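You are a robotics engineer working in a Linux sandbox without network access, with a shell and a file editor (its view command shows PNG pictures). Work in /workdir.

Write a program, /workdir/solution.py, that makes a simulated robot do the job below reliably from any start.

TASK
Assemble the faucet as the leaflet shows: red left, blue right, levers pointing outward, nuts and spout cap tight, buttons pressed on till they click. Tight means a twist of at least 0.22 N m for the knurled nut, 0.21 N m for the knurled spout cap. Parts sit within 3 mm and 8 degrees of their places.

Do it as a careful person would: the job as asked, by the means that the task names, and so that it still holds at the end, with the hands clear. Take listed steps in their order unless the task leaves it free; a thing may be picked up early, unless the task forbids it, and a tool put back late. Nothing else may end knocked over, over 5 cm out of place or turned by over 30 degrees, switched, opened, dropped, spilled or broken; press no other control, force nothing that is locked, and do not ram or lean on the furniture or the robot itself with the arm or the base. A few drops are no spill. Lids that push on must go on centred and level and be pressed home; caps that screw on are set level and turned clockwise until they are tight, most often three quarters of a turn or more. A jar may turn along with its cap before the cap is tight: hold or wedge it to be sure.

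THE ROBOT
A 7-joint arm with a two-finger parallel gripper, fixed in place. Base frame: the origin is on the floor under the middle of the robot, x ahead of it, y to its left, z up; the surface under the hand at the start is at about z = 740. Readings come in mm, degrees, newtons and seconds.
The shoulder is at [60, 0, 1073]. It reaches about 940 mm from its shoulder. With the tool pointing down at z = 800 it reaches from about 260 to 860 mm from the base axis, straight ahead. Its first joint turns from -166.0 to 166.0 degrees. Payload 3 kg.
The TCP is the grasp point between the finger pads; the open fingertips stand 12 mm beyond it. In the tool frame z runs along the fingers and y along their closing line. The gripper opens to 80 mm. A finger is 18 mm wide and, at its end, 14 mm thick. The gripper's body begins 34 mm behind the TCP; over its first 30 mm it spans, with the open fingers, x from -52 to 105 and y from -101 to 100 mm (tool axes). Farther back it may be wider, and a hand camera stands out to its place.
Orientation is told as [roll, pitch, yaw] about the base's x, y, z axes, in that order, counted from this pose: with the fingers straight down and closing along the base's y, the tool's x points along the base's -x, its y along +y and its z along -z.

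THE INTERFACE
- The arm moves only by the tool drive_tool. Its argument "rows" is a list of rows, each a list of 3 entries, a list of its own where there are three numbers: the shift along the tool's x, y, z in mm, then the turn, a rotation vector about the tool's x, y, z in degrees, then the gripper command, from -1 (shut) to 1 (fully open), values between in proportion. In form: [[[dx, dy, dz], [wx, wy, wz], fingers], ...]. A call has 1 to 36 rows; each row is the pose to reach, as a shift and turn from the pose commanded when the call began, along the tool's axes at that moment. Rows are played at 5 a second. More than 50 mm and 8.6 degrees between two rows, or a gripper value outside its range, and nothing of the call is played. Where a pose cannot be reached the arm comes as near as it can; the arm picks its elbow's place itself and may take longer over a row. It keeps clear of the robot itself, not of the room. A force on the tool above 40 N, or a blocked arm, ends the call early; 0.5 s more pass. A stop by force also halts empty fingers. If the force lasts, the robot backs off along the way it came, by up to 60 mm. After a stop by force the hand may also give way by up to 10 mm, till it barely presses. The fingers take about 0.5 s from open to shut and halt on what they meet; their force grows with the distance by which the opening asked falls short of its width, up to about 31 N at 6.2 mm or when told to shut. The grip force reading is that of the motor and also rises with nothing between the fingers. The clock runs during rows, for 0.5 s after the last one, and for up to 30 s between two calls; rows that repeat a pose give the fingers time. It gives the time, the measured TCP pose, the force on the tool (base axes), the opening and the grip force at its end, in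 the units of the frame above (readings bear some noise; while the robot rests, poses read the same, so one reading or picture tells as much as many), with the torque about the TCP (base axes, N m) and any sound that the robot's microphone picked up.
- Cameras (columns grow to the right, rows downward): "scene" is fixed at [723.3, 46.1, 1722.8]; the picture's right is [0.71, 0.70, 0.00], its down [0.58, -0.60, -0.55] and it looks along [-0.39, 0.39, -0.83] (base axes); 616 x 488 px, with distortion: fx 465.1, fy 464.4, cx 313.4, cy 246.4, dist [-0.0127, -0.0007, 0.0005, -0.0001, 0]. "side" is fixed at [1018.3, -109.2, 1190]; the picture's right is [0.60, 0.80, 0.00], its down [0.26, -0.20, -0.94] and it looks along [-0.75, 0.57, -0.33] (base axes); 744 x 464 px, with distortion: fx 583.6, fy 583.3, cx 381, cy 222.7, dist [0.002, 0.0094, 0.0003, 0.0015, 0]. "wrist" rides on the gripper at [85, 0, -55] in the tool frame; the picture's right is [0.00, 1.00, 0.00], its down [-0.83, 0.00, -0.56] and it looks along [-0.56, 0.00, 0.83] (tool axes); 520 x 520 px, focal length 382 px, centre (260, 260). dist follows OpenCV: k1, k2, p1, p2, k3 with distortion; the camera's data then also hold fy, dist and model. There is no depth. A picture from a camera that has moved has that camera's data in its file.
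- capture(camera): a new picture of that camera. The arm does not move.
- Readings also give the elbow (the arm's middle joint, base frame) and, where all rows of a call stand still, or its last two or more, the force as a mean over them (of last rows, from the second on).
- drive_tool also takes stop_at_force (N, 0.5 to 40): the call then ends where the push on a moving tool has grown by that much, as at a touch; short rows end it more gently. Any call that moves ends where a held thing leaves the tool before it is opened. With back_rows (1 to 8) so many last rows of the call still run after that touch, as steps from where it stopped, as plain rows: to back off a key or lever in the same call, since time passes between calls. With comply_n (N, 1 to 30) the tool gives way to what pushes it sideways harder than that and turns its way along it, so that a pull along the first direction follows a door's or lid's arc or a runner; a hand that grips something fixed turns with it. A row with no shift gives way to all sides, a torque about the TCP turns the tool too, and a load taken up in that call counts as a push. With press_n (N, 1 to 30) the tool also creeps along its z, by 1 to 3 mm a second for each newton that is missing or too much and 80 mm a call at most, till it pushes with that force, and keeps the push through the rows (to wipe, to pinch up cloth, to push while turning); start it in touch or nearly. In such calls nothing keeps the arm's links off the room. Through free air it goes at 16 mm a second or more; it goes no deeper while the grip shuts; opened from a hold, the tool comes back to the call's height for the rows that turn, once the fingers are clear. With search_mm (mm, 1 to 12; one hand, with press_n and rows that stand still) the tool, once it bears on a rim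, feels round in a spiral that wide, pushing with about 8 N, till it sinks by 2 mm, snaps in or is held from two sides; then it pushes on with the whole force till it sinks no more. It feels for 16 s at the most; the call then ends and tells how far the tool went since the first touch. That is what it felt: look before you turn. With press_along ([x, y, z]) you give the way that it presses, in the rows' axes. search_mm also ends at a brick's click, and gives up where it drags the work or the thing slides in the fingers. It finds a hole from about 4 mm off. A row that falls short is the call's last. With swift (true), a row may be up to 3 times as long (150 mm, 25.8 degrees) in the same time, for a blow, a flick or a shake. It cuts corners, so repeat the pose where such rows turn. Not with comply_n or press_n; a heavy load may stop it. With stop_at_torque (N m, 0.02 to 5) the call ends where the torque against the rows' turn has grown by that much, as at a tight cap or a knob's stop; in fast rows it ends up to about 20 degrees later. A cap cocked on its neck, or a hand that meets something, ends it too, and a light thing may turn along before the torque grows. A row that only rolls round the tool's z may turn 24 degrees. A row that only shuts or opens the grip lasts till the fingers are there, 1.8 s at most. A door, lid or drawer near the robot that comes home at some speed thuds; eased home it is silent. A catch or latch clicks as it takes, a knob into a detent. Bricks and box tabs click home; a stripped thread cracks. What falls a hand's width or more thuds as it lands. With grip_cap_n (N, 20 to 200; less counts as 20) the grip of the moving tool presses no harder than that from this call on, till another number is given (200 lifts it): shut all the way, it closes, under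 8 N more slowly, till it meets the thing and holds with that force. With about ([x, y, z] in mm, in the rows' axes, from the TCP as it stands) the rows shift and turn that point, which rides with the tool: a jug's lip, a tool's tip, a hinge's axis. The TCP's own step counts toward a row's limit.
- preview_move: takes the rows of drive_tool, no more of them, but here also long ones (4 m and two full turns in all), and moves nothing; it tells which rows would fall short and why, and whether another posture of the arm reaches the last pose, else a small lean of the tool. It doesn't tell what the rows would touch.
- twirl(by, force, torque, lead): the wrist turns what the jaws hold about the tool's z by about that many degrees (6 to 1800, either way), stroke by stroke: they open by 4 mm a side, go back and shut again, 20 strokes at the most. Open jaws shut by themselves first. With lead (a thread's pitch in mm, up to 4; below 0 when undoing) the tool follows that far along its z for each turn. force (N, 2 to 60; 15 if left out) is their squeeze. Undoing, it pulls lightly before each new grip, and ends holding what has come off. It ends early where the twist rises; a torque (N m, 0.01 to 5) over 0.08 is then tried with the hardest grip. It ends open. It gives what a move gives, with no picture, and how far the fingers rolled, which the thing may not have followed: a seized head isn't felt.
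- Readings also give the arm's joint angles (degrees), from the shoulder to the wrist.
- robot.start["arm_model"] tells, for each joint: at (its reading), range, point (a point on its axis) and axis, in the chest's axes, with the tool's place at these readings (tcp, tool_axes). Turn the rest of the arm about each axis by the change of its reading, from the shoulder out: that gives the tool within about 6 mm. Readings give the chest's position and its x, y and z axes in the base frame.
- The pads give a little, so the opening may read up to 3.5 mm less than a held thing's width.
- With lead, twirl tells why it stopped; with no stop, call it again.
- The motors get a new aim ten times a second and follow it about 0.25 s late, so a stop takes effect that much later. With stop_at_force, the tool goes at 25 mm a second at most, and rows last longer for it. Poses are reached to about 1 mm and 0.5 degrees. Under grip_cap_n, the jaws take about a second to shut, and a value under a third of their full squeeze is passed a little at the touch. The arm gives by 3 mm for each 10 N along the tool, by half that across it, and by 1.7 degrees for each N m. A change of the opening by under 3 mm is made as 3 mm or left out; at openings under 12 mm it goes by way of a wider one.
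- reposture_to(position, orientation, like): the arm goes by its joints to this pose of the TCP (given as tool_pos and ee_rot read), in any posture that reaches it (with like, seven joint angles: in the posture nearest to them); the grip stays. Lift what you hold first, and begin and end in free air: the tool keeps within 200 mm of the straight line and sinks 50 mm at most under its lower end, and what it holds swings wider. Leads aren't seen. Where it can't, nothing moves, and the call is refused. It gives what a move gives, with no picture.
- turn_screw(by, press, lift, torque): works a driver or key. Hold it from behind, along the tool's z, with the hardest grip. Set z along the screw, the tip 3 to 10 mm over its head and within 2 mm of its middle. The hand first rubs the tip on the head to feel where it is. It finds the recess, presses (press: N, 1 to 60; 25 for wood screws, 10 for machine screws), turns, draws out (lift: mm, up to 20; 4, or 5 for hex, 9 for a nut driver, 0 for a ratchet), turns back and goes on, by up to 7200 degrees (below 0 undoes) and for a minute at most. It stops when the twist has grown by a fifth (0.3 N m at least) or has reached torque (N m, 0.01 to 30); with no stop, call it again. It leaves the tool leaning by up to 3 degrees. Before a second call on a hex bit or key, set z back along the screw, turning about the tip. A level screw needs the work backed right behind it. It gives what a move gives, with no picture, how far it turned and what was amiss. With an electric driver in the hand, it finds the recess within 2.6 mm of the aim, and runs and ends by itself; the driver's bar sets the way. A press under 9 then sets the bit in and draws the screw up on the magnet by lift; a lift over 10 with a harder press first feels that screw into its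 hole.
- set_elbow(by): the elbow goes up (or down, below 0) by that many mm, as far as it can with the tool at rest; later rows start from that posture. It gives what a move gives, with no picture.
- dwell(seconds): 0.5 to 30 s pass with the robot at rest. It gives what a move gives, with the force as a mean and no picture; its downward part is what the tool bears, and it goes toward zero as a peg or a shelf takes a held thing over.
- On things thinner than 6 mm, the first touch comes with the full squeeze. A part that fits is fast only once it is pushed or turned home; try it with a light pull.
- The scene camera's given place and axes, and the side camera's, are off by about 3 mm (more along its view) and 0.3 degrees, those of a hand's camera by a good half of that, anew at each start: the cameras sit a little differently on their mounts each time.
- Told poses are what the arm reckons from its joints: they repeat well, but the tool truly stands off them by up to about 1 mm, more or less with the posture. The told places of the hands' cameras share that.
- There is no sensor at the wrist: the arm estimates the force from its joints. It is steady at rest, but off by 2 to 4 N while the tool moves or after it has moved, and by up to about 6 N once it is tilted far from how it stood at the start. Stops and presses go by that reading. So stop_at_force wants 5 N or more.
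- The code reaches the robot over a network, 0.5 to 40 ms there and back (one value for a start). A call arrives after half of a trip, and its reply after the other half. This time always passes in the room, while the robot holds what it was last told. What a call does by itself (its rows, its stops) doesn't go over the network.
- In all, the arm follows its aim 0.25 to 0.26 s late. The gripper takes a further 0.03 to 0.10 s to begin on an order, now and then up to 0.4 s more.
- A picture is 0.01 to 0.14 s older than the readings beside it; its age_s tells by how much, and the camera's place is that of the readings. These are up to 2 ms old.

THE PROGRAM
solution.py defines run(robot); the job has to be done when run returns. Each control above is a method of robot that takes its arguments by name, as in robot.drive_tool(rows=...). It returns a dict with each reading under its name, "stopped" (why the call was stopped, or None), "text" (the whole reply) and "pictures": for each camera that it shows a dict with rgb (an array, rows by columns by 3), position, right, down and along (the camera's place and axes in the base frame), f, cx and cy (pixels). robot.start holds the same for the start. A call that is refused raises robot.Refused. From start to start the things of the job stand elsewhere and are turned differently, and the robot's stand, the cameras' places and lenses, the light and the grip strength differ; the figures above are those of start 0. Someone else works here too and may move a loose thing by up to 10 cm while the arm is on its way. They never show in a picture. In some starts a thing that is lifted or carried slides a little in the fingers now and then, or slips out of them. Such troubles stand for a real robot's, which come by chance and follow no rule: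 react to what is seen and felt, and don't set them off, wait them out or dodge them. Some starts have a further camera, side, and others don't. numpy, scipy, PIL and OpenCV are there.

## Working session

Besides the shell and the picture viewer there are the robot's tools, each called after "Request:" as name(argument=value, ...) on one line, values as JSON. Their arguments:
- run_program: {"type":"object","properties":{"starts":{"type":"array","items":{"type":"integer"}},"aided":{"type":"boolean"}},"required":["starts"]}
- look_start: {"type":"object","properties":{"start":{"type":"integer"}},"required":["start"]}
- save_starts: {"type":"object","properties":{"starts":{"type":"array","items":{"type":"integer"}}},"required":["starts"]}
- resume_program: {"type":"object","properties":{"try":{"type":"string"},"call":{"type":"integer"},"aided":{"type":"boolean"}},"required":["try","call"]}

Start 0 reads:
clock: 0.0
tool_pos: [-26.0, 481.6, 1150.9]
ee_rot: [0.1, 0.1, 0.0]
force: [0.0, 0.0, 0.0]
torque: [0.0, 0.0, 0.0]
opening: 80.0
grip_force: 0.1
joint angles: [42.6, -21.4, 50.5, 120.5, 17.1, 74.1, 86.3]
elbow: [-32.0, 2.0, 1385.9]
chest position: [0.0, 0.0, 1073.0]
chest axes: [[1.0, -0.0002, 0.0], [0.0002, 1.0, 0.0], [0.0, 0.0, 1.0]]
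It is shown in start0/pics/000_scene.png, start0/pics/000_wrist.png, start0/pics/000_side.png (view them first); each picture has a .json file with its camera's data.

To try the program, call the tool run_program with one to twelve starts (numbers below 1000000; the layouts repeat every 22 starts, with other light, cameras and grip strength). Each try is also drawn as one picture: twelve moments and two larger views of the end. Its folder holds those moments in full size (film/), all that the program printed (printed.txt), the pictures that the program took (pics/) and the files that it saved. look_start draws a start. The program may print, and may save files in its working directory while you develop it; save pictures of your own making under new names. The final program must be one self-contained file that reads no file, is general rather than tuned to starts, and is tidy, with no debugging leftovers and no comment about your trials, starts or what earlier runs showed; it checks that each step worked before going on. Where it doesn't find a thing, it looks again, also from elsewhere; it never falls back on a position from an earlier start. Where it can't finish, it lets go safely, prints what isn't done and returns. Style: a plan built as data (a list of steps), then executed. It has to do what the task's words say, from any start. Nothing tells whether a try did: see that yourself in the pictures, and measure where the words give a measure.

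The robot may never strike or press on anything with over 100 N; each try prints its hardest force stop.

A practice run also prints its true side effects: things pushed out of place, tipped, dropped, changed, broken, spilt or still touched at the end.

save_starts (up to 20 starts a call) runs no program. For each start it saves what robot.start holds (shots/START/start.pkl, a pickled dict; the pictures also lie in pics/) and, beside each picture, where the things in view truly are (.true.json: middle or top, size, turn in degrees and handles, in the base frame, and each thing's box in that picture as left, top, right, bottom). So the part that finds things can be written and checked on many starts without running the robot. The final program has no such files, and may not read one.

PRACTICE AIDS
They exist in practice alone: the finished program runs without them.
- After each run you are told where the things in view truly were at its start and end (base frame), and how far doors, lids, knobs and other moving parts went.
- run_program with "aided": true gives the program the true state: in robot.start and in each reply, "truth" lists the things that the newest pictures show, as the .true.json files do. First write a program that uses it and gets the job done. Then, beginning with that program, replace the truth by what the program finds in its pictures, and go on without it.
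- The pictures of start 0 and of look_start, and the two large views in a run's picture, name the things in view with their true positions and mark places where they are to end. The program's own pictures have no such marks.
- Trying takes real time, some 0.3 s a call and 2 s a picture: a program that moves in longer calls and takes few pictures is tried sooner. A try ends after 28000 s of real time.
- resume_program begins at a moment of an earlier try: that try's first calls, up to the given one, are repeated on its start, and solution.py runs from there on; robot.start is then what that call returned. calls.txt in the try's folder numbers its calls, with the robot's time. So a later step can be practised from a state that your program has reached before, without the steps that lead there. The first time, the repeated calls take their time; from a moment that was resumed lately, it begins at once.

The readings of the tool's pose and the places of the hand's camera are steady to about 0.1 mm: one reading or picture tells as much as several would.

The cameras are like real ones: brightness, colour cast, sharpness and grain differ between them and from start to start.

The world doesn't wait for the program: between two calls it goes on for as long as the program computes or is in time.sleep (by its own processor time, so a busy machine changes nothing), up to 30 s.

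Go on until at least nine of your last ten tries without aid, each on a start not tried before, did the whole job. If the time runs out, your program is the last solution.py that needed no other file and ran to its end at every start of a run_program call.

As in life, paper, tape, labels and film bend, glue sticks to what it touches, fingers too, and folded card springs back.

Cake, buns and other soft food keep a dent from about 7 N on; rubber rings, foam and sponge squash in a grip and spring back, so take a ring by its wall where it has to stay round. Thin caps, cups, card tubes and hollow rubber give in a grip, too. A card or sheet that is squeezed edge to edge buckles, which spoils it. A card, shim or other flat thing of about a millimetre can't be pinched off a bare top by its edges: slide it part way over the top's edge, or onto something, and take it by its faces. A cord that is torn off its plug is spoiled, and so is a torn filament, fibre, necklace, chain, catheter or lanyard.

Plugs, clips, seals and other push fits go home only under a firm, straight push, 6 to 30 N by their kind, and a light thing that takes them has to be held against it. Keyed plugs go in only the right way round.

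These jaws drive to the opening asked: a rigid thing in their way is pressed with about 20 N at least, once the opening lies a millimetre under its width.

```bash
cd /workdir; ls -laR . | head -50; cat start0/pics/*.json; nproc; free -g; python3 -c "import cv2, scipy, numpy; print(cv2.__version__, scipy.__version__, numpy.__version__)"
```

```text
.:
total 16
drwxr-xr-x  4 agent agent 4096 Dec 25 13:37 .
drwxr-xr-x 22 root  root  4096 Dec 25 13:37 ..
drwxr-xr-x  2 agent agent 4096 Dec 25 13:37 pics
drwxr-xr-x  3 agent agent 4096 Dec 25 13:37 start0

./pics:
total 8
drwxr-xr-x 2 agent agent 4096 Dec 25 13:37 .
drwxr-xr-x 4 agent agent 4096 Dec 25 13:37 ..

./start0:
total 12
drwxr-xr-x 3 agent agent 4096 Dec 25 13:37 .
drwxr-xr-x 4 agent agent 4096 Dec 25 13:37 ..
drwxr-xr-x 2 agent agent 4096 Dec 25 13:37 pics

./start0/pics:
total 1288
drwxr-xr-x 2 agent agent   4096 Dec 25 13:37 .
drwxr-xr-x 3 agent agent   4096 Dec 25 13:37 ..
-rw-r--r-- 1 agent agent    274 Jan  1  1970 000_scene.json
-rw-r--r-- 1 agent agent 456448 Jan  1  1970 000_scene.png
-rw-r--r-- 1 agent agent    272 Jan  1  1970 000_side.json
-rw-r--r-- 1 agent agent 443829 Jan  1  1970 000_side.png
-rw-r--r-- 1 agent agent    195 Jan  1  1970 000_wrist.json
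-rw-r--r-- 1 agent agent 392052 Jan  1  1970 000_wrist.png
{"position": [723.3, 46.1, 1722.8], "right": [0.7144, 0.6998, 0.0], "down": [0.5842, -0.5964, -0.5506], "along": [-0.3853, 0.3933, -0.8348], "f": 465.1, "cx": 313.4, "cy": 246.4, "fy": 464.4, "dist": [-0.0127, -0.0007, 0.0005, -0.0001, 0], "model": "radial", "age_s": 0.036}{"position": [1018.3, -109.2, 1190.0], "right": [0.6006, 0.7996, 0.0], "down": [0.2647, -0.1988, -0.9436], "along": [-0.7545, 0.5667, -0.331], "f": 583.6, "cx": 381.0, "cy": 222.7, "fy": 583.3, "dist": [0.002, 0.0094, 0.0003, 0.0015, 0], "model": "radial", "age_s": 0.036}{"position": [-111.9, 481.5, 1205.8], "right": [-0.0003, 1.0, 0.0013], "down": [0.8268, -0.0005, 0.5624], "along": [0.5624, 0.0013, -0.8268], "f": 382.1, "cx": 260.0, "cy": 260.0, "age_s": 0.036}2
               total        used        free      shared  buff/cache   available
Mem:               3           0           3           0           0           3
Swap:              0           0           0
4.12.0 1.16.1 2.3.5
```

View /workdir/start0/pics/000_scene.png

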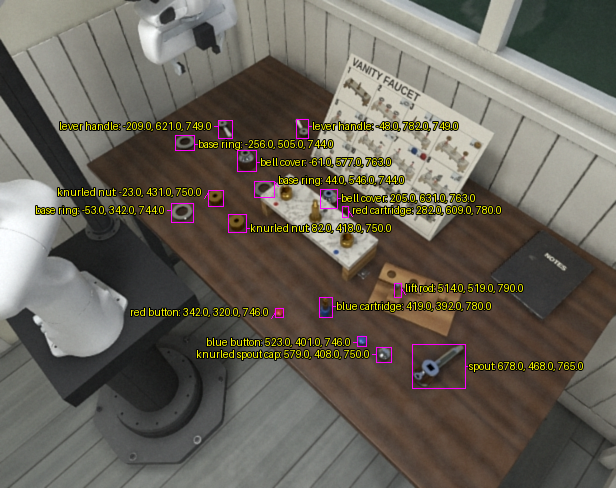

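View /workdir/start0/pics/000_wrist.png

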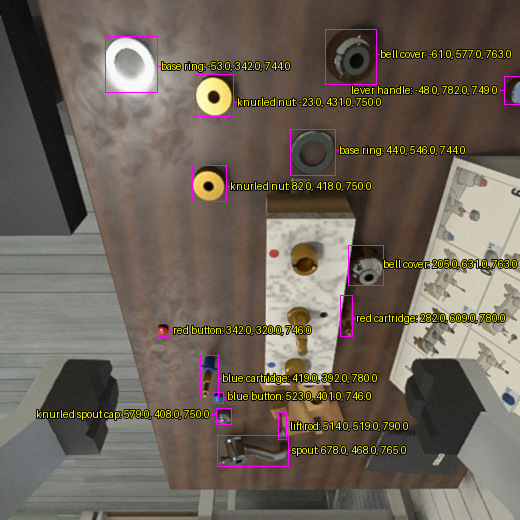

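View /workdir/start0/pics/000_side.png

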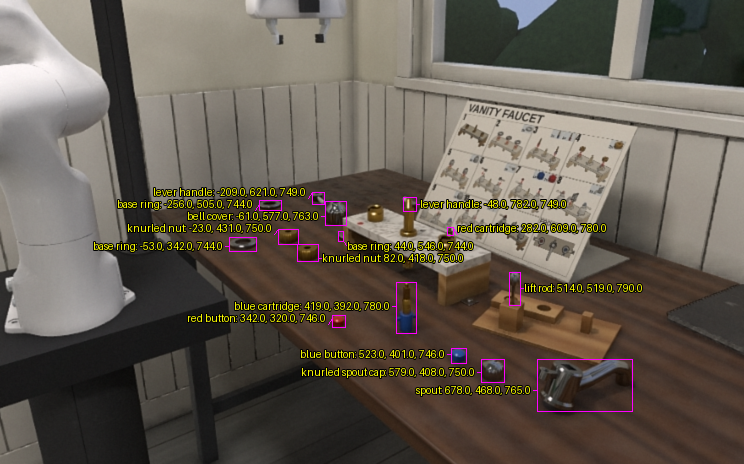

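Request:
save_starts(starts=[0,1,2,3,4,5,6,7,8,9,10,11,12,13,14,15,16,17,18,19])

```text
shots/0: start.pkl, pics/000_scene.true.json, pics/000_wrist.true.json, pics/000_side.true.json
shots/1: start.pkl, pics/000_scene.true.json, pics/000_wrist.true.json, pics/000_side.true.json
shots/2: start.pkl, pics/000_scene.true.json, pics/000_wrist.true.json, pics/000_side.true.json
shots/3: start.pkl, pics/000_scene.true.json, pics/000_wrist.true.json, pics/000_side.true.json
shots/4: start.pkl, pics/000_scene.true.json, pics/000_wrist.true.json, pics/000_side.true.json
shots/5: start.pkl, pics/000_scene.true.json, pics/000_wrist.true.json, pics/000_side.true.json
shots/6: start.pkl, pics/000_scene.true.json, pics/000_wrist.true.json, pics/000_side.true.json
shots/7: start.pkl, pics/000_scene.true.json, pics/000_wrist.true.json, pics/000_side.true.json
shots/8: start.pkl, pics/000_scene.true.json, pics/000_wrist.true.json, pics/000_side.true.json
shots/9: start.pkl, pics/000_scene.true.json, pics/000_wrist.true.json, pics/000_side.true.json
shots/10: start.pkl, pics/000_scene.true.json, pics/000_wrist.true.json, pics/000_side.true.json
shots/11: start.pkl, pics/000_scene.true.json, pics/000_wrist.true.json, pics/000_side.true.json
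shots/12: start.pkl, pics/000_scene.true.json, pics/000_wrist.true.json, pics/000_side.true.json
shots/13: start.pkl, pics/000_scene.true.json, pics/000_wrist.true.json, pics/000_side.true.json
shots/14: start.pkl, pics/000_scene.true.json, pics/000_wrist.true.json, pics/000_side.true.json
shots/15: start.pkl, pics/000_scene.true.json, pics/000_wrist.true.json, pics/000_side.true.json
shots/16: start.pkl, pics/000_scene.true.json, pics/000_wrist.true.json, pics/000_side.true.json
shots/17: start.pkl, pics/000_scene.true.json, pics/000_wrist.true.json, pics/000_side.true.json
shots/18: start.pkl, pics/000_scene.true.json, pics/000_wrist.true.json, pics/000_side.true.json
shots/19: start.pkl, pics/000_scene.true.json, pics/000_wrist.true.json, pics/000_side.true.json
```

```bash
cd /workdir; ls -R shots | head -40; cat shots/0/pics/*scene.true.json
```

```text
shots:
0
1
10
11
12
13
14
15
16
17
18
19
2
3
4
5
6
7
8
9

shots/0:
pics
start.pkl

shots/0/pics:
000_scene.json
000_scene.png
000_scene.true.json
000_side.json
000_side.png
000_side.true.json
000_wrist.json
000_wrist.png
000_wrist.true.json

shots/1:
pics
start.pkl
{"time_s": 0.0, "things": [{"name": "base ring", "centre": [44.0, 546.0, 744.0], "size": [54.0, 54.0, 9.0], "yaw": -155.0, "tilt": 0, "foot_top_z": [740.0, 749.0], "box": [254, 181, 274, 197]}, {"name": "base ring", "centre": [-256.0, 505.0, 744.0], "size": [54.0, 54.0, 9.0], "yaw": -137.0, "tilt": 0, "foot_top_z": [740.0, 749.0], "box": [175, 135, 194, 150]}, {"name": "base ring", "centre": [-53.0, 342.0, 744.0], "size": [54.0, 54.0, 9.0], "yaw": 155.0, "tilt": 0, "foot_top_z": [740.0, 749.0], "box": [171, 203, 193, 222]}, {"name": "red cartridge", "centre": [282.0, 609.0, 780.0], "size": [20.0, 30.0, 80.0], "yaw": 83.0, "tilt": 0, "foot_top_z": [740.0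, 820.0], "box": [342, 206, 348, 217]}, {"name": "bell cover", "centre": [205.0, 631.0, 763.0], "size": [49.0, 49.0, 47.0], "yaw": 21.0, "tilt": 0, "foot_top_z": [740.0, 787.0], "box": [320, 189, 337, 208]}, {"name": "lever handle", "centre": [-48.0, 782.0, 749.0], "size": [72.0, 27.0, 18.0], "yaw": 156.0, "tilt": 0, "foot_top_z": [740.0, 758.0], "box": [296, 119, 308, 138]}, {"name": "blue cartridge", "centre": [419.0, 392.0, 780.0], "size": [20.0, 30.0, 80.0], "yaw": 164.0, "tilt": 0, "foot_top_z": [740.0, 820.0], "box": [319, 297, 332, 317]}, {"name": "bell cover", "centre": [-61.0, 577.0, 763.0], "size": [49.0, 49.0, 47.0], "yaw": -72.0, "tilt": 0, "foot_top_z": [740.0, 787.0], "box": [237, 150, 256, 171]}, {"name": "lever handle", "centre": [-209.0, 621.0, 749.0], "size": [72.0, 27.0, 18.0], "yaw": -16.0, "tilt": 0, "foot_top_z": [740.0, 758.0], "box": [218, 120, 232, 138]}, {"name": "spout", "centre": [678.0, 468.0, 765.0], "size": [41.0, 159.0, 64.0], "yaw": 168.0, "tilt": 19, "foot_top_z": [709.0, 821.0], "box": [412, 344, 465, 388]}, {"name": "lift rod", "centre": [514.0, 519.0, 790.0], "size": [14.0, 14.0, 88.0], "yaw": 19.0, "tilt": 2, "foot_top_z": [746.0, 834.0], "box": [394, 283, 401, 297]}, {"name": "knurled nut", "centre": [82.0, 418.0, 750.0], "size": [41.0, 41.0, 20.0], "yaw": -52.0, "tilt": 0, "foot_top_z": [740.0, 760.0], "box": [228, 214, 246, 232]}, {"name": "red button", "centre": [342.0, 320.0, 746.0], "size": [19.0, 19.0, 12.0], "yaw": -151.0, "tilt": 0, "foot_top_z": [740.0, 752.0], "box": [275, 308, 283, 317]}, {"name": "knurled nut", "centre": [-23.0, 431.0, 750.0], "size": [41.0, 41.0, 20.0], "yaw": -47.0, "tilt": 0, "foot_top_z": [740.0, 760.0], "box": [208, 190, 223, 206]}, {"name": "blue button", "centre": [523.0, 401.0, 746.0], "size": [19.0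, 19.0, 12.0], "yaw": 30.0, "tilt": 0, "foot_top_z": [740.0, 752.0], "box": [357, 336, 366, 346]}, {"name": "knurled spout cap", "centre": [579.0, 408.0, 750.0], "size": [30.0, 30.0, 20.0], "yaw": 14.0, "tilt": 0, "foot_top_z": [740.0, 760.0], "box": [376, 347, 391, 362]}]}
```

Request:
save_starts(starts=[20,21,22,23,24,25,26,27,28,29,30,31,32,33,34,35,36,37,38,39])

```text
shots/20: start.pkl, pics/000_scene.true.json, pics/000_wrist.true.json, pics/000_side.true.json
shots/21: start.pkl, pics/000_scene.true.json, pics/000_wrist.true.json, pics/000_side.true.json
shots/22: start.pkl, pics/000_scene.true.json, pics/000_wrist.true.json, pics/000_side.true.json
shots/23: start.pkl, pics/000_scene.true.json, pics/000_wrist.true.json, pics/000_side.true.json
shots/24: start.pkl, pics/000_scene.true.json, pics/000_wrist.true.json, pics/000_side.true.json
shots/25: start.pkl, pics/000_scene.true.json, pics/000_wrist.true.json, pics/000_side.true.json
shots/26: start.pkl, pics/000_scene.true.json, pics/000_wrist.true.json, pics/000_side.true.json
shots/27: start.pkl, pics/000_scene.true.json, pics/000_wrist.true.json, pics/000_side.true.json
shots/28: start.pkl, pics/000_scene.true.json, pics/000_wrist.true.json, pics/000_side.true.json
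shots/29: start.pkl, pics/000_scene.true.json, pics/000_wrist.true.json, pics/000_side.true.json
shots/30: start.pkl, pics/000_scene.true.json, pics/000_wrist.true.json, pics/000_side.true.json
shots/31: start.pkl, pics/000_scene.true.json, pics/000_wrist.true.json, pics/000_side.true.json
shots/32: start.pkl, pics/000_scene.true.json, pics/000_wrist.true.json, pics/000_side.true.json
shots/33: start.pkl, pics/000_scene.true.json, pics/000_wrist.true.json, pics/000_side.true.json
shots/34: start.pkl, pics/000_scene.true.json, pics/000_wrist.true.json, pics/000_side.true.json
shots/35: start.pkl, pics/000_scene.true.json, pics/000_wrist.true.json, pics/000_side.true.json
shots/36: start.pkl, pics/000_scene.true.json, pics/000_wrist.true.json, pics/000_side.true.json
shots/37: start.pkl, pics/000_scene.true.json, pics/000_wrist.true.json, pics/000_side.true.json
shots/38: start.pkl, pics/000_scene.true.json, pics/000_wrist.true.json, pics/000_side.true.json
shots/39: start.pkl, pics/000_scene.true.json, pics/000_wrist.true.json, pics/000_side.true.json
```

```bash
cd /workdir; mkdir -p tmp; cat > tmp/mont.py <<'E'
import cv2,sys,numpy as np
def mont(files,out,cols=3,scale=1.0):
    ims=[cv2.imread(f) if isinstance(f,str) else f for f in files]
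    ims=[cv2.resize(i,None,fx=scale,fy=scale,interpolation=cv2.INTER_CUBIC if scale>1 else cv2.INTER_AREA) for i in ims]
    h=max(i.shape[0] for i in ims);w=max(i.shape[1] for i in ims)
    rows=(len(ims)+cols-1)//cols
    M=np.zeros((rows*h,cols*w,3),np.uint8)
    for k,i in enumerate(ims):
        M[k//cols*h:k//cols*h+i.shape[0],k%cols*w:k%cols*w+i.shape[1]]=i
    cv2.imwrite(out,M)
if __name__=='__main__':
    mont(sys.argv[4:],sys.argv[1],int(sys.argv[2]),float(sys.argv[3]))
E
python3 tmp/mont.py tmp/a.png 3 1 shots/{1,2,3,4,5,6}/pics/000_scene.png
python3 tmp/mont.py tmp/b.png 3 1 shots/{7,8,9,10,11,12}/pics/000_scene.png
python3 - <<'E'
import pickle
s=pickle.load(open('/workdir/shots/0/start.pkl','rb'))
for k,v in s.items():
    if k=='pictures': print(k,{a:list(b.keys()) for a,b in v.items()})
    else: print(k,v)
import cv2
im=cv2.imread('/workdir/shots/0/pics/000_side.png')
cv2.imwrite('/workdir/tmp/c.png',cv2.resize(im[80:300,400:660],None,fx=5,fy=5,interpolation=cv2.INTER_CUBIC))
E
```

```text
stopped None
text clock: 0.0
tool_pos: [-26.0, 481.6, 1150.9]
ee_rot: [0.1, 0.1, 0.0]
force: [0.0, 0.0, 0.0]
torque: [0.0, 0.0, 0.0]
opening: 80.0
grip_force: 0.1
joint angles: [42.6, -21.4, 50.5, 120.5, 17.1, 74.1, 86.3]
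elbow: [-32.0, 2.0, 1385.9]
chest position: [0.0, 0.0, 1073.0]
chest axes: [[1.0, -0.0002, 0.0], [0.0002, 1.0, 0.0], [0.0, 0.0, 1.0]]
clock 0.0
tool_pos [-26.0, 481.6, 1150.9]
ee_rot [0.1, 0.1, 0.0]
force [0.0, 0.0, 0.0]
torque [0.0, 0.0, 0.0]
opening 80.0
grip_force 0.1
joint angles [42.6, -21.4, 50.5, 120.5, 17.1, 74.1, 86.3]
elbow [-32.0, 2.0, 1385.9]
chest position [0.0, 0.0, 1073.0]
chest axes [[1.0, -0.0002, 0.0], [0.0002, 1.0, 0.0], [0.0, 0.0, 1.0]]
pictures {'scene': ['position', 'right', 'down', 'along', 'f', 'cx', 'cy', 'fy', 'dist', 'model', 'age_s', 'rgb'], 'wrist': ['position', 'right', 'down', 'along', 'f', 'cx', 'cy', 'age_s', 'rgb'], 'side': ['position', 'right', 'down', 'along', 'f', 'cx', 'cy', 'fy', 'dist', 'model', 'age_s', 'rgb']}
arm_model {'at': [42.65, -21.43, 50.51, 120.47, 17.13, 74.15, 86.33], 'range': [[-164.0, 164.0], [-99.0, 99.0], [-164.0, 164.0], [6.0, 174.0], [-164.0, 164.0], [-33.0, 179.0], [-209.0, 119.0]], 'point': [[60.0, 0.0, 0.0], [60.0, 0.0, 0.0], [-24.9, -78.2, 294.2], [-32.1, 1.7, 313.3], [-31.5, 393.4, 284.8], [-31.5, 393.4, 284.8], [-26.0, 481.4, 178.0]], 'axis': [[0.0, 0.0, 1.0], [-0.6775, 0.7355, 0.0], [-0.2687, -0.2475, 0.9309], [-0.9593, -0.0189, -0.2819], [0.061, 0.9604, -0.2719], [-0.998, 0.0638, 0.0015], [-0.0014, 0.0015, -1.0]], 'slides': [False, False, False, False, False, False, False], 'tcp': [-26.1, 481.6, 78.0], 'tool_axes': [[-1.0, -0.0001, 0.0014], [-0.0001, 1.0, 0.0015], [-0.0014, 0.0015, -1.0]]}
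```

View /workdir/tmp/a.png

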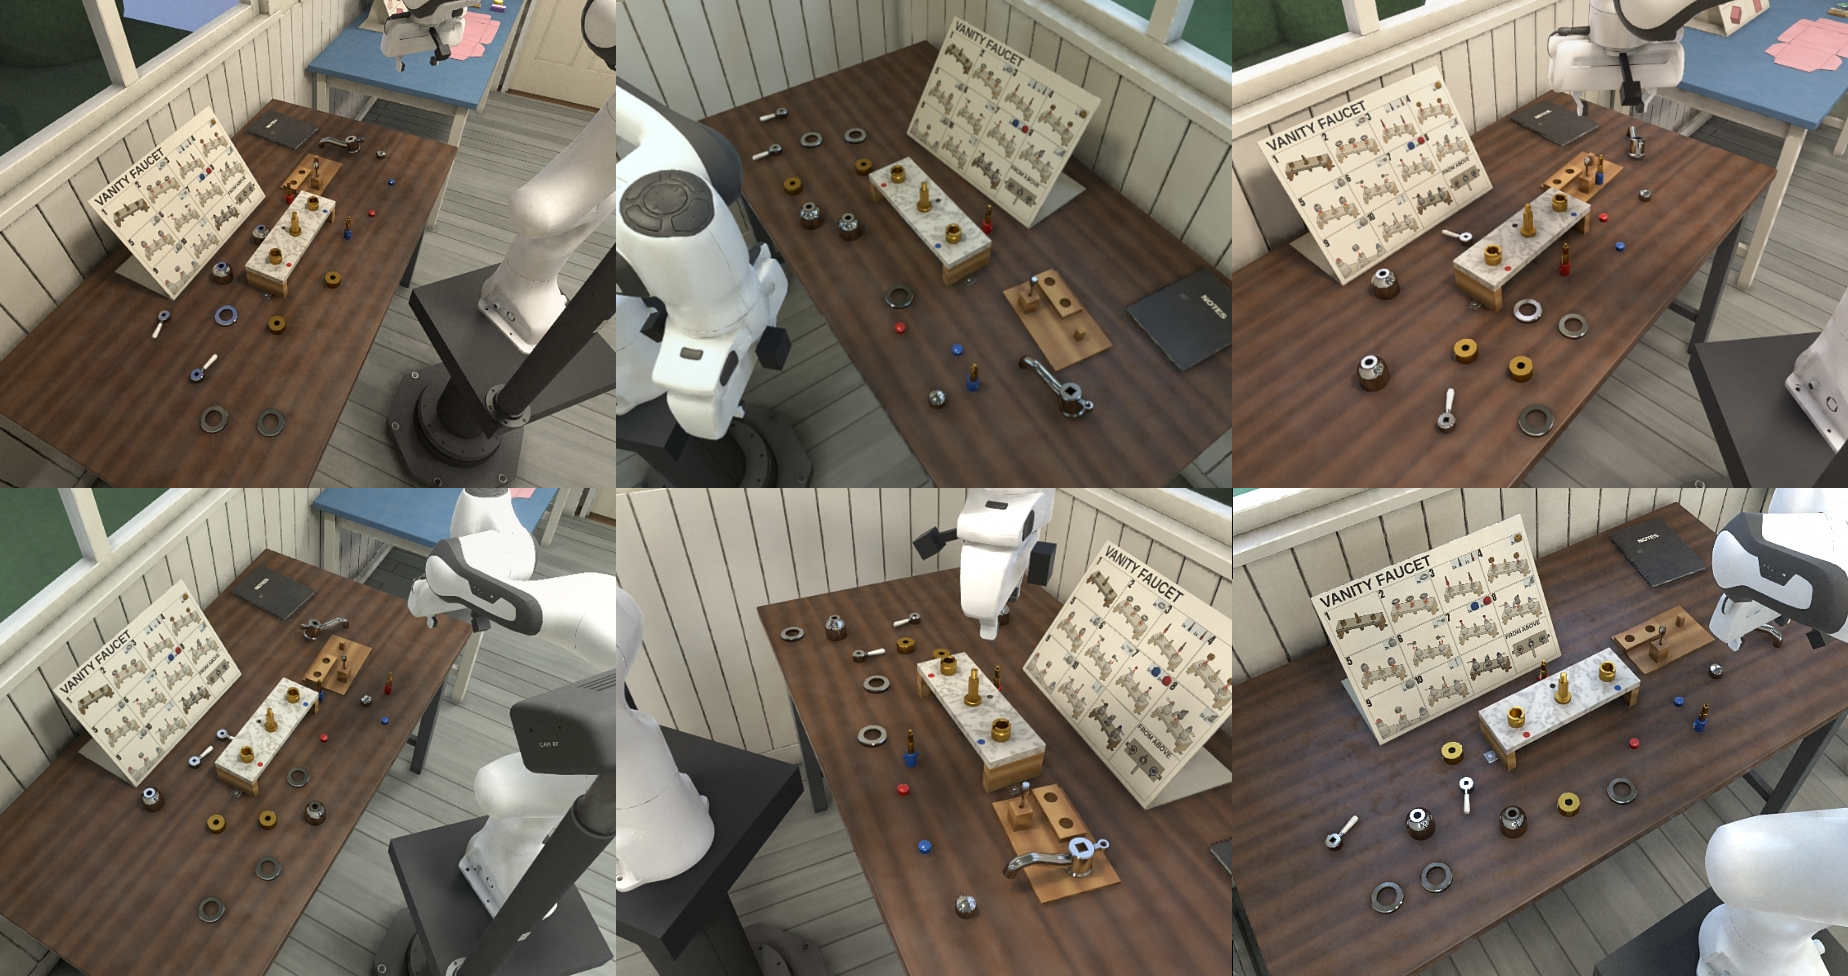

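View /workdir/tmp/c.png

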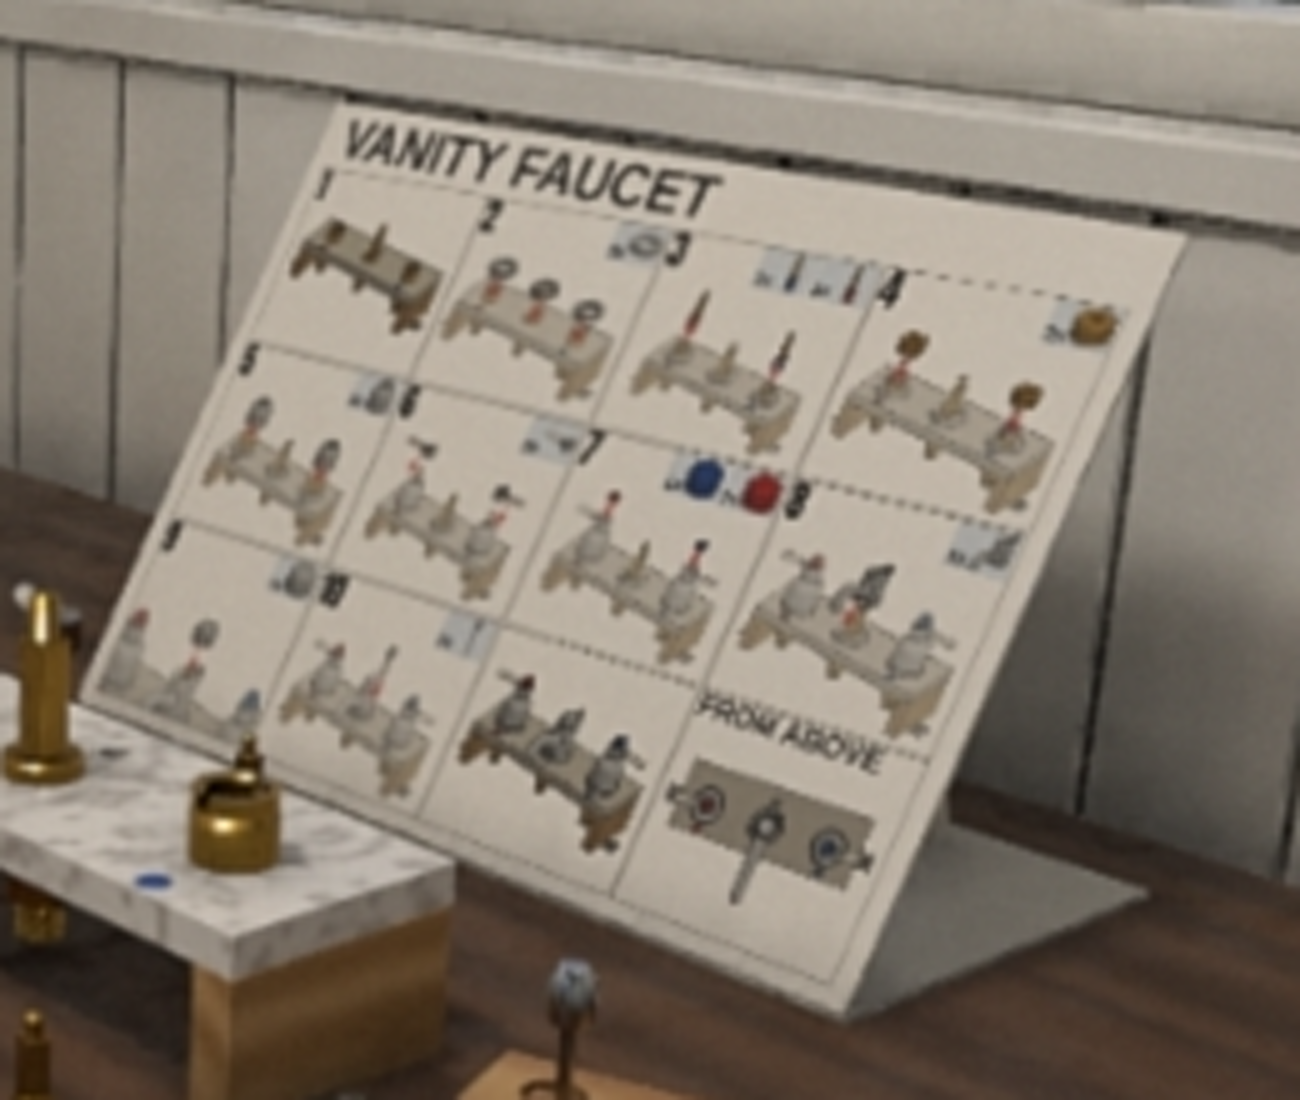

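```bash
cd /workdir; cat > tmp/lay.py <<'E'
import json,pickle,glob,numpy as np
for s in range(40):
    st=pickle.load(open(f'shots/{s}/start.pkl','rb'))
    T={}
    for c in ['scene','wrist','side']:
        try: t=json.load(open(f'shots/{s}/pics/000_{c}.true.json'))['things']
        except: continue
        for o in t: T[(o['name'],tuple(o['centre']))]=o
    print(s,st['tool_pos'],st['ee_rot'],list(st['pictures']),len(T),st['chest position'],st['arm_model']['point'][0],st['pictures']['scene']['position'],st['pictures']['scene']['rgb'].shape,st['pictures']['wrist']['rgb'].shape,st['pictures']['wrist']['f'])
    if s in(0,1,2,3,22,23):
        for k,o in sorted(T.items()): print('    ',o['name'],o['centre'],o['size'],o['yaw'],o['tilt'],o['foot_top_z'],{a:b for a,b in o.items() if a not in('name','centre','size','yaw','tilt','foot_top_z','box')})
E
python3 tmp/lay.py
```

```text
0 [-26.0, 481.6, 1150.9] [0.1, 0.1, 0.0] ['scene', 'wrist', 'side'] 16 [0.0, 0.0, 1073.0] [60.0, 0.0, 0.0] [ 723.3   46.1 1722.8] (488, 616, 3) (520, 520, 3) 382.1
     base ring [-256.0, 505.0, 744.0] [54.0, 54.0, 9.0] -137.0 0 [740.0, 749.0] {}
     base ring [-53.0, 342.0, 744.0] [54.0, 54.0, 9.0] 155.0 0 [740.0, 749.0] {}
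     base ring [44.0, 546.0, 744.0] [54.0, 54.0, 9.0] -155.0 0 [740.0, 749.0] {}
     bell cover [-61.0, 577.0, 763.0] [49.0, 49.0, 47.0] -72.0 0 [740.0, 787.0] {}
     bell cover [205.0, 631.0, 763.0] [49.0, 49.0, 47.0] 21.0 0 [740.0, 787.0] {}
     blue button [523.0, 401.0, 746.0] [19.0, 19.0, 12.0] 30.0 0 [740.0, 752.0] {}
     blue cartridge [419.0, 392.0, 780.0] [20.0, 30.0, 80.0] 164.0 0 [740.0, 820.0] {}
     knurled nut [-23.0, 431.0, 750.0] [41.0, 41.0, 20.0] -47.0 0 [740.0, 760.0] {}
     knurled nut [82.0, 418.0, 750.0] [41.0, 41.0, 20.0] -52.0 0 [740.0, 760.0] {}
     knurled spout cap [579.0, 408.0, 750.0] [30.0, 30.0, 20.0] 14.0 0 [740.0, 760.0] {}
     lever handle [-209.0, 621.0, 749.0] [72.0, 27.0, 18.0] -16.0 0 [740.0, 758.0] {}
     lever handle [-48.0, 782.0, 749.0] [72.0, 27.0, 18.0] 156.0 0 [740.0, 758.0] {}
     lift rod [514.0, 519.0, 790.0] [14.0, 14.0, 88.0] 19.0 2 [746.0, 834.0] {}
     red button [342.0, 320.0, 746.0] [19.0, 19.0, 12.0] -151.0 0 [740.0, 752.0] {}
     red cartridge [282.0, 609.0, 780.0] [20.0, 30.0, 80.0] 83.0 0 [740.0, 820.0] {}
     spout [678.0, 468.0, 765.0] [41.0, 159.0, 64.0] 168.0 19 [709.0, 821.0] {}
1 [553.8, 65.8, 1113.7] [0.0, 0.0, 0.1] ['scene', 'wrist', 'side'] 16 [-0.1, -0.1, 1072.9] [60.0, 0.0, 0.0] [-361.6  656.1 1627.9] (488, 616, 3) (520, 520, 3) 382.1
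     base ring [-38.0, 634.0, 744.0] [54.0, 54.0, 9.0] 53.0 0 [740.0, 749.0] {}
     base ring [5.0, 739.0, 744.0] [54.0, 54.0, 9.0] 137.0 0 [740.0, 749.0] {}
     base ring [235.0, 666.0, 744.0] [54.0, 54.0, 9.0] 59.0 0 [740.0, 749.0] {}
     bell cover [352.0, 649.0, 763.0] [49.0, 49.0, 47.0] 100.0 0 [740.0, 787.0] {}
     bell cover [444.0, 524.0, 763.0] [49.0, 49.0, 47.0] -124.0 0 [740.0, 787.0] {}
     blue button [543.0, 91.0, 746.0] [19.0, 19.0, 12.0] -123.0 0 [740.0, 752.0] {}
     blue cartridge [378.0, 302.0, 780.0] [20.0, 30.0, 80.0] 79.0 0 [740.0, 820.0] {}
     knurled nut [168.0, 561.0, 750.0] [41.0, 41.0, 20.0] 159.0 0 [740.0, 760.0] {}
     knurled nut [248.0, 395.0, 750.0] [41.0, 41.0, 20.0] -128.0 0 [740.0, 760.0] {}
     knurled spout cap [676.0, 64.0, 750.0] [30.0, 30.0, 20.0] 93.0 0 [740.0, 760.0] {}
     lever handle [118.0, 736.0, 749.0] [72.0, 27.0, 18.0] -54.0 0 [740.0, 758.0] {}
     lever handle [257.0, 815.0, 749.0] [72.0, 27.0, 18.0] 149.0 0 [740.0, 758.0] {}
     lift rod [598.0, 315.0, 790.0] [14.0, 14.0, 88.0] -46.0 2 [746.0, 834.0] {}
     red button [436.0, 204.0, 746.0] [19.0, 19.0, 12.0] -109.0 0 [740.0, 752.0] {}
     red cartridge [563.0, 411.0, 780.0] [20.0, 30.0, 80.0] -170.0 0 [740.0, 820.0] {}
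     spout [753.0, 174.0, 765.0] [41.0, 159.0, 64.0] 146.0 19 [709.0, 821.0] {}
2 [382.5, -104.8, 1044.3] [0.0, 0.0, 0.0] ['scene', 'wrist', 'side'] 16 [0.1, -0.1, 1073.1] [60.0, 0.0, 0.0] [ 643.7 -373.5 1648. ] (488, 616, 3) (520, 520, 3) 382.1
     base ring [150.0, 650.0, 744.0] [54.0, 54.0, 9.0] -100.0 0 [740.0, 749.0] {}
     base ring [253.0, 687.0, 744.0] [54.0, 54.0, 9.0] -154.0 0 [740.0, 749.0] {}
     base ring [471.0, 231.0, 744.0] [54.0, 54.0, 9.0] 165.0 0 [740.0, 749.0] {}
     bell cover [239.0, 391.0, 763.0] [49.0, 49.0, 47.0] -138.0 0 [740.0, 787.0] {}
     bell cover [329.0, 376.0, 763.0] [49.0, 49.0, 47.0] -153.0 0 [740.0, 787.0] {}
     blue button [601.0, 136.0, 746.0] [19.0, 19.0, 12.0] -64.0 0 [740.0, 752.0] {}
     blue cartridge [637.0, 72.0, 780.0] [20.0, 30.0, 80.0] -138.0 0 [740.0, 820.0] {}
     knurled nut [165.0, 479.0, 750.0] [41.0, 41.0, 20.0] -80.0 0 [740.0, 760.0] {}
     knurled nut [307.0, 573.0, 750.0] [41.0, 41.0, 20.0] 108.0 0 [740.0, 760.0] {}
     knurled spout cap [582.0, 34.0, 750.0] [30.0, 30.0, 20.0] -41.0 0 [740.0, 760.0] {}
     lever handle [25.0, 720.0, 749.0] [72.0, 27.0, 18.0] -141.0 0 [740.0, 758.0] {}
     lever handle [64.0, 577.0, 749.0] [72.0, 27.0, 18.0] -135.0 0 [740.0, 758.0] {}
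     lift rod [718.0, 254.0, 790.0] [14.0, 14.0, 88.0] -54.0 2 [746.0, 834.0] {}
     red button [489.0, 161.0, 746.0] [19.0, 19.0, 12.0] -50.0 0 [740.0, 752.0] {}
     red cartridge [616.0, 436.0, 780.0] [20.0, 30.0, 80.0] 48.0 0 [740.0, 820.0] {}
     spout [773.0, 90.0, 765.0] [41.0, 159.0, 64.0] -129.0 19 [709.0, 821.0] {}
3 [368.9, 351.1, 1100.3] [0.0, 0.0, 0.0] ['scene', 'wrist', 'side'] 16 [-0.1, 0.1, 1073.1] [60.0, 0.0, 0.0] [-403.3  551.7 1506.4] (488, 616, 3) (520, 520, 3) 382.1
     base ring [45.0, 508.0, 744.0] [54.0, 54.0, 9.0] -26.0 0 [740.0, 749.0] {}
     base ring [224.0, 422.0, 744.0] [54.0, 54.0, 9.0] -85.0 0 [740.0, 749.0] {}
     base ring [269.0, 500.0, 744.0] [54.0, 54.0, 9.0] 133.0 0 [740.0, 749.0] {}
     bell cover [153.0, 765.0, 763.0] [49.0, 49.0, 47.0] 158.0 0 [740.0, 787.0] {}
     bell cover [355.0, 764.0, 763.0] [49.0, 49.0, 47.0] -143.0 0 [740.0, 787.0] {}
     blue button [425.0, 292.0, 746.0] [19.0, 19.0, 12.0] 153.0 0 [740.0, 752.0] {}
     blue cartridge [656.0, 292.0, 786.0] [20.0, 30.0, 80.0] 109.0 0 [746.0, 826.0] {}
     knurled nut [138.0, 524.0, 750.0] [41.0, 41.0, 20.0] 35.0 0 [740.0, 760.0] {}
     knurled nut [185.0, 614.0, 750.0] [41.0, 41.0, 20.0] 145.0 0 [740.0, 760.0] {}
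     knurled spout cap [591.0, 195.0, 750.0] [30.0, 30.0, 20.0] 50.0 0 [740.0, 760.0] {}
     lever handle [75.0, 643.0, 749.0] [72.0, 27.0, 18.0] -6.0 0 [740.0, 758.0] {}
     lever handle [490.0, 630.0, 749.0] [72.0, 27.0, 18.0] 59.0 0 [740.0, 758.0] {}
     lift rod [631.0, 328.0, 790.0] [14.0, 14.0, 88.0] -42.0 2 [746.0, 834.0] {}
     red button [523.0, 307.0, 746.0] [19.0, 19.0, 12.0] -91.0 0 [740.0, 752.0] {}
     red cartridge [364.0, 418.0, 780.0] [20.0, 30.0, 80.0] -139.0 0 [740.0, 820.0] {}
     spout [808.0, 169.0, 765.0] [41.0, 159.0, 64.0] 85.0 19 [709.0, 821.0] {}
4 [417.7, 33.7, 1136.0] [0.0, 0.0, 0.0] ['scene', 'wrist', 'side'] 16 [-0.1, 0.0, 1073.0] [60.0, 0.0, 0.0] [-382.1  527.9 1978.6] (488, 616, 3) (520, 520, 3) 382.1
5 [489.1, 246.6, 1097.9] [0.0, 0.0, 0.0] ['scene', 'wrist', 'side'] 16 [-0.1, -0.1, 1073.0] [60.0, 0.0, 0.0] [ 629.5 -339.7 1426. ] (488, 616, 3) (520, 520, 3) 382.1
6 [369.6, -205.4, 1069.2] [0.1, 0.0, -0.1] ['scene', 'wrist', 'side'] 16 [0.2, 0.1, 1072.9] [60.0, 0.0, 0.0] [ -28.6  427.1 1758.8] (488, 616, 3) (520, 520, 3) 382.1
7 [295.1, -301.8, 1110.5] [0.0, 0.0, 0.0] ['scene', 'wrist', 'side'] 16 [0.1, -0.0, 1072.8] [60.0, 0.0, 0.0] [  93.9  775.2 1597.6] (488, 616, 3) (520, 520, 3) 382.1
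8 [489.4, -114.2, 1051.3] [0.0, 0.0, 0.1] ['scene', 'wrist', 'side'] 16 [0.0, -0.1, 1073.1] [60.0, 0.0, 0.0] [-508.3  459.7 1479.9] (488, 616, 3) (520, 520, 3) 382.1
9 [-21.6, 463.3, 1068.3] [0.1, 0.0, 0.0] ['scene', 'wrist', 'side'] 16 [-0.0, -0.0, 1072.9] [60.0, 0.0, 0.0] [ 928.  -270.9 1737.5] (488, 616, 3) (520, 520, 3) 382.1
10 [383.3, -171.4, 1077.7] [0.0, 0.0, -0.1] ['scene', 'wrist', 'side'] 16 [0.2, -0.0, 1073.2] [60.0, 0.0, 0.0] [-458.  -378.  1645.9] (488, 616, 3) (520, 520, 3) 382.1
11 [330.2, -327.6, 1133.8] [0.1, 0.0, -0.1] ['scene', 'wrist', 'side'] 16 [-0.0, 0.1, 1073.1] [60.0, 0.0, 0.0] [ 291.4  669.5 1697.2] (488, 616, 3) (520, 520, 3) 382.1
12 [397.3, 102.6, 1120.9] [0.0, 0.0, 0.1] ['scene', 'wrist', 'side'] 16 [0.1, 0.1, 1073.1] [60.0, 0.0, 0.0] [-128.3  790.8 1601.9] (488, 616, 3) (520, 520, 3) 382.1
13 [71.8, 451.6, 1093.1] [0.0, 0.0, 0.0] ['scene', 'wrist', 'side'] 16 [-0.0, 0.0, 1072.9] [60.0, 0.0, 0.0] [1199.3  -36.2 1636.7] (488, 616, 3) (520, 520, 3) 382.1
14 [440.3, 203.3, 1070.8] [0.0, 0.0, 0.0] ['scene', 'wrist', 'side'] 16 [0.1, 0.0, 1072.9] [60.0, 0.0, 0.0] [-294.6  474.1 1655.3] (488, 616, 3) (520, 520, 3) 382.1
15 [392.2, 43.1, 1124.6] [0.1, -0.1, 0.1] ['scene', 'wrist', 'side'] 16 [-0.0, -0.2, 1072.9] [60.0, 0.0, 0.0] [-213.4  518.2 1734. ] (488, 616, 3) (520, 520, 3) 382.1
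16 [436.8, 118.4, 1077.7] [0.0, 0.1, 0.0] ['scene', 'wrist', 'side'] 16 [0.0, 0.0, 1073.1] [60.0, 0.0, 0.0] [ 910.9 -447.2 1459.6] (488, 616, 3) (520, 520, 3) 382.1
17 [153.0, -452.0, 1063.1] [0.0, 0.0, 0.0] ['scene', 'wrist', 'side'] 16 [0.0, 0.1, 1073.0] [60.0, 0.0, 0.0] [   92.4 -1118.5  1820.3] (488, 616, 3) (520, 520, 3) 382.1
18 [230.7, -324.4, 1108.2] [0.0, 0.0, 0.0] ['scene', 'wrist', 'side'] 16 [0.2, 0.0, 1072.8] [60.0, 0.0, 0.0] [  33.1  505.  1720.4] (488, 616, 3) (520, 520, 3) 382.1
19 [436.8, -177.2, 1050.1] [0.1, 0.1, -0.1] ['scene', 'wrist', 'side'] 16 [-0.1, 0.1, 1073.1] [60.0, 0.0, 0.0] [ 707.3 -298.5 1747.2] (488, 616, 3) (520, 520, 3) 382.1
20 [404.0, 75.5, 1081.7] [0.0, -0.1, 0.0] ['scene', 'wrist', 'side'] 16 [-0.0, 0.0, 1073.1] [60.0, 0.0, 0.0] [-363.5  592.8 1501.3] (488, 616, 3) (520, 520, 3) 382.1
21 [371.6, 192.5, 1124.2] [0.0, 0.0, 0.0] ['scene', 'wrist', 'side'] 16 [-0.0, 0.1, 1073.0] [60.0, 0.0, 0.0] [ 585.2 -617.6 1987.4] (488, 616, 3) (520, 520, 3) 382.1
22 [396.9, 279.0, 1104.7] [0.0, 0.0, 0.0] ['scene', 'wrist', 'side'] 16 [0.1, -0.1, 1072.8] [60.0, 0.0, 0.0] [ 961.1  168.2 1563.6] (488, 616, 3) (520, 520, 3) 382.1
     base ring [-257.0, 505.0, 744.0] [54.0, 54.0, 9.0] -137.0 0 [740.0, 749.0] {}
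     base ring [-53.0, 342.0, 744.0] [54.0, 54.0, 9.0] 155.0 0 [740.0, 749.0] {}
     base ring [44.0, 546.0, 744.0] [54.0, 54.0, 9.0] -155.0 0 [740.0, 749.0] {}
     bell cover [-61.0, 577.0, 763.0] [49.0, 49.0, 47.0] -72.0 0 [740.0, 787.0] {}
     bell cover [204.0, 631.0, 763.0] [49.0, 49.0, 47.0] 21.0 0 [740.0, 787.0] {}
     blue button [523.0, 401.0, 746.0] [19.0, 19.0, 12.0] 30.0 0 [740.0, 752.0] {}
     blue cartridge [419.0, 392.0, 780.0] [20.0, 30.0, 80.0] 164.0 0 [740.0, 820.0] {}
     knurled nut [-23.0, 431.0, 750.0] [41.0, 41.0, 20.0] -47.0 0 [740.0, 760.0] {}
     knurled nut [81.0, 418.0, 750.0] [41.0, 41.0, 20.0] -52.0 0 [740.0, 760.0] {}
     knurled spout cap [579.0, 408.0, 750.0] [30.0, 30.0, 20.0] 14.0 0 [740.0, 760.0] {}
     lever handle [-209.0, 621.0, 749.0] [72.0, 27.0, 18.0] -16.0 0 [740.0, 758.0] {}
     lever handle [-48.0, 782.0, 749.0] [72.0, 27.0, 18.0] 156.0 0 [740.0, 758.0] {}
     lift rod [513.0, 519.0, 790.0] [14.0, 14.0, 88.0] 19.0 2 [746.0, 834.0] {}
     red button [342.0, 320.0, 746.0] [19.0, 19.0, 12.0] -151.0 0 [740.0, 752.0] {}
     red cartridge [282.0, 609.0, 780.0] [20.0, 30.0, 80.0] 83.0 0 [740.0, 820.0] {}
     spout [678.0, 468.0, 765.0] [41.0, 159.0, 64.0] 168.0 19 [709.0, 821.0] {}
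23 [226.3, 488.0, 1057.5] [-0.1, 0.0, 0.0] ['scene', 'wrist', 'side'] 16 [0.1, 0.1, 1072.8] [60.0, 0.0, 0.0] [ 534.3 -428.8 1487.5] (488, 616, 3) (520, 520, 3) 382.1
     base ring [-38.0, 634.0, 744.0] [54.0, 54.0, 9.0] 53.0 0 [740.0, 749.0] {}
     base ring [5.0, 739.0, 744.0] [54.0, 54.0, 9.0] 137.0 0 [740.0, 749.0] {}
     base ring [235.0, 666.0, 744.0] [54.0, 54.0, 9.0] 59.0 0 [740.0, 749.0] {}
     bell cover [352.0, 649.0, 763.0] [49.0, 49.0, 47.0] 100.0 0 [740.0, 787.0] {}
     bell cover [444.0, 524.0, 763.0] [49.0, 49.0, 47.0] -124.0 0 [740.0, 787.0] {}
     blue button [543.0, 91.0, 746.0] [19.0, 19.0, 12.0] -123.0 0 [740.0, 752.0] {}
     blue cartridge [378.0, 302.0, 780.0] [20.0, 30.0, 80.0] 79.0 0 [740.0, 820.0] {}
     knurled nut [168.0, 561.0, 750.0] [41.0, 41.0, 20.0] 159.0 0 [740.0, 760.0] {}
     knurled nut [248.0, 395.0, 750.0] [41.0, 41.0, 20.0] -128.0 0 [740.0, 760.0] {}
     knurled spout cap [676.0, 64.0, 750.0] [30.0, 30.0, 20.0] 93.0 0 [740.0, 760.0] {}
     lever handle [118.0, 736.0, 749.0] [72.0, 27.0, 18.0] -54.0 0 [740.0, 758.0] {}
     lever handle [257.0, 815.0, 749.0] [72.0, 27.0, 18.0] 149.0 0 [740.0, 758.0] {}
     lift rod [598.0, 315.0, 790.0] [14.0, 14.0, 88.0] -46.0 2 [746.0, 834.0] {}
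     red button [436.0, 204.0, 746.0] [19.0, 19.0, 12.0] -109.0 0 [740.0, 752.0] {}
     red cartridge [563.0, 411.0, 780.0] [20.0, 30.0, 80.0] -170.0 0 [740.0, 820.0] {}
     spout [753.0, 174.0, 765.0] [41.0, 159.0, 64.0] 146.0 19 [709.0, 821.0] {}
24 [490.1, 189.8, 1119.4] [0.0, -0.1, 0.0] ['scene', 'wrist', 'side'] 16 [-0.1, -0.0, 1073.1] [60.0, 0.0, 0.0] [ 682.4 -484.3 1486.8] (488, 616, 3) (520, 520, 3) 382.1
25 [428.5, -36.4, 1107.6] [0.0, 0.1, 0.1] ['scene', 'wrist', 'side'] 16 [-0.2, -0.2, 1073.0] [60.0, 0.0, 0.0] [-463.4  429.8 1442. ] (488, 616, 3) (520, 520, 3) 382.1
26 [517.5, 39.4, 1103.8] [0.1, -0.1, -0.1] ['scene', 'wrist', 'side'] 16 [0.1, -0.1, 1073.0] [60.0, 0.0, 0.0] [-205.4  629.2 1626.5] (488, 616, 3) (520, 520, 3) 382.1
27 [88.8, 428.3, 1125.5] [0.1, -0.2, 0.1] ['scene', 'wrist', 'side'] 16 [0.2, 0.1, 1072.9] [60.0, 0.0, 0.0] [ 396.3 -605.1 1745.7] (488, 616, 3) (520, 520, 3) 382.1
28 [216.2, -416.6, 1140.5] [0.0, 0.0, 0.0] ['scene', 'wrist', 'side'] 16 [-0.2, 0.0, 1073.2] [60.0, 0.0, 0.0] [-149.9  635.4 1495.9] (488, 616, 3) (520, 520, 3) 382.1
29 [305.1, -300.8, 1139.9] [0.1, 0.0, 0.0] ['scene', 'wrist', 'side'] 16 [0.1, 0.0, 1073.0] [60.0, 0.0, 0.0] [-108.9  708.6 1533. ] (488, 616, 3) (520, 520, 3) 382.1
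30 [465.6, 40.8, 1076.9] [0.1, 0.0, -0.1] ['scene', 'wrist', 'side'] 16 [-0.0, 0.0, 1072.9] [60.0, 0.0, 0.0] [-270.2  599.5 1723.8] (488, 616, 3) (520, 520, 3) 382.1
31 [179.2, 397.4, 1085.8] [0.0, 0.0, 0.0] ['scene', 'wrist', 'side'] 16 [0.0, 0.1, 1073.4] [60.0, 0.0, 0.0] [ 740.9  -60.3 1526.7] (488, 616, 3) (520, 520, 3) 382.1
32 [391.1, -287.6, 1108.5] [0.0, 0.0, 0.0] ['scene', 'wrist', 'side'] 16 [-0.1, 0.2, 1072.8] [60.0, 0.0, 0.0] [-470.6 -735.7 1485.5] (488, 616, 3) (520, 520, 3) 382.1
33 [407.8, -161.8, 1144.3] [0.0, 0.1, 0.0] ['scene', 'wrist', 'side'] 16 [0.1, 0.0, 1073.0] [60.0, 0.0, 0.0] [  87.8  657.1 1627.1] (488, 616, 3) (520, 520, 3) 382.1
34 [342.9, 359.2, 1055.0] [0.0, 0.0, 0.0] ['scene', 'wrist', 'side'] 16 [0.0, 0.1, 1072.9] [60.0, 0.0, 0.0] [ 760.  -230.9 1544.3] (488, 616, 3) (520, 520, 3) 382.1
35 [338.9, 347.3, 1104.6] [0.0, -0.1, 0.1] ['scene', 'wrist', 'side'] 16 [0.0, -0.0, 1072.8] [60.0, 0.0, 0.0] [-518.2  187.3 1674.1] (488, 616, 3) (520, 520, 3) 382.1
36 [393.6, 283.5, 1091.9] [0.0, 0.0, 0.0] ['scene', 'wrist', 'side'] 16 [-0.0, -0.0, 1072.9] [60.0, 0.0, 0.0] [-275.4  415.7 1675.6] (488, 616, 3) (520, 520, 3) 382.1
37 [491.0, 67.7, 1094.0] [0.0, 0.0, 0.0] ['scene', 'wrist', 'side'] 16 [0.2, -0.0, 1073.0] [60.0, 0.0, 0.0] [-367.3  305.4 1627.6] (488, 616, 3) (520, 520, 3) 382.1
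38 [402.7, -147.2, 1067.9] [0.0, 0.0, 0.0] ['scene', 'wrist', 'side'] 16 [0.1, 0.1, 1073.0] [60.0, 0.0, 0.0] [ 745.9 -457.3 1583.3] (488, 616, 3) (520, 520, 3) 382.1
39 [296.8, -383.8, 1107.6] [0.1, 0.0, 0.0] ['scene', 'wrist', 'side'] 16 [-0.1, -0.0, 1073.0] [60.0, 0.0, 0.0] [   43.4 -1225.6  1660.7] (488, 616, 3) (520, 520, 3) 382.1
```

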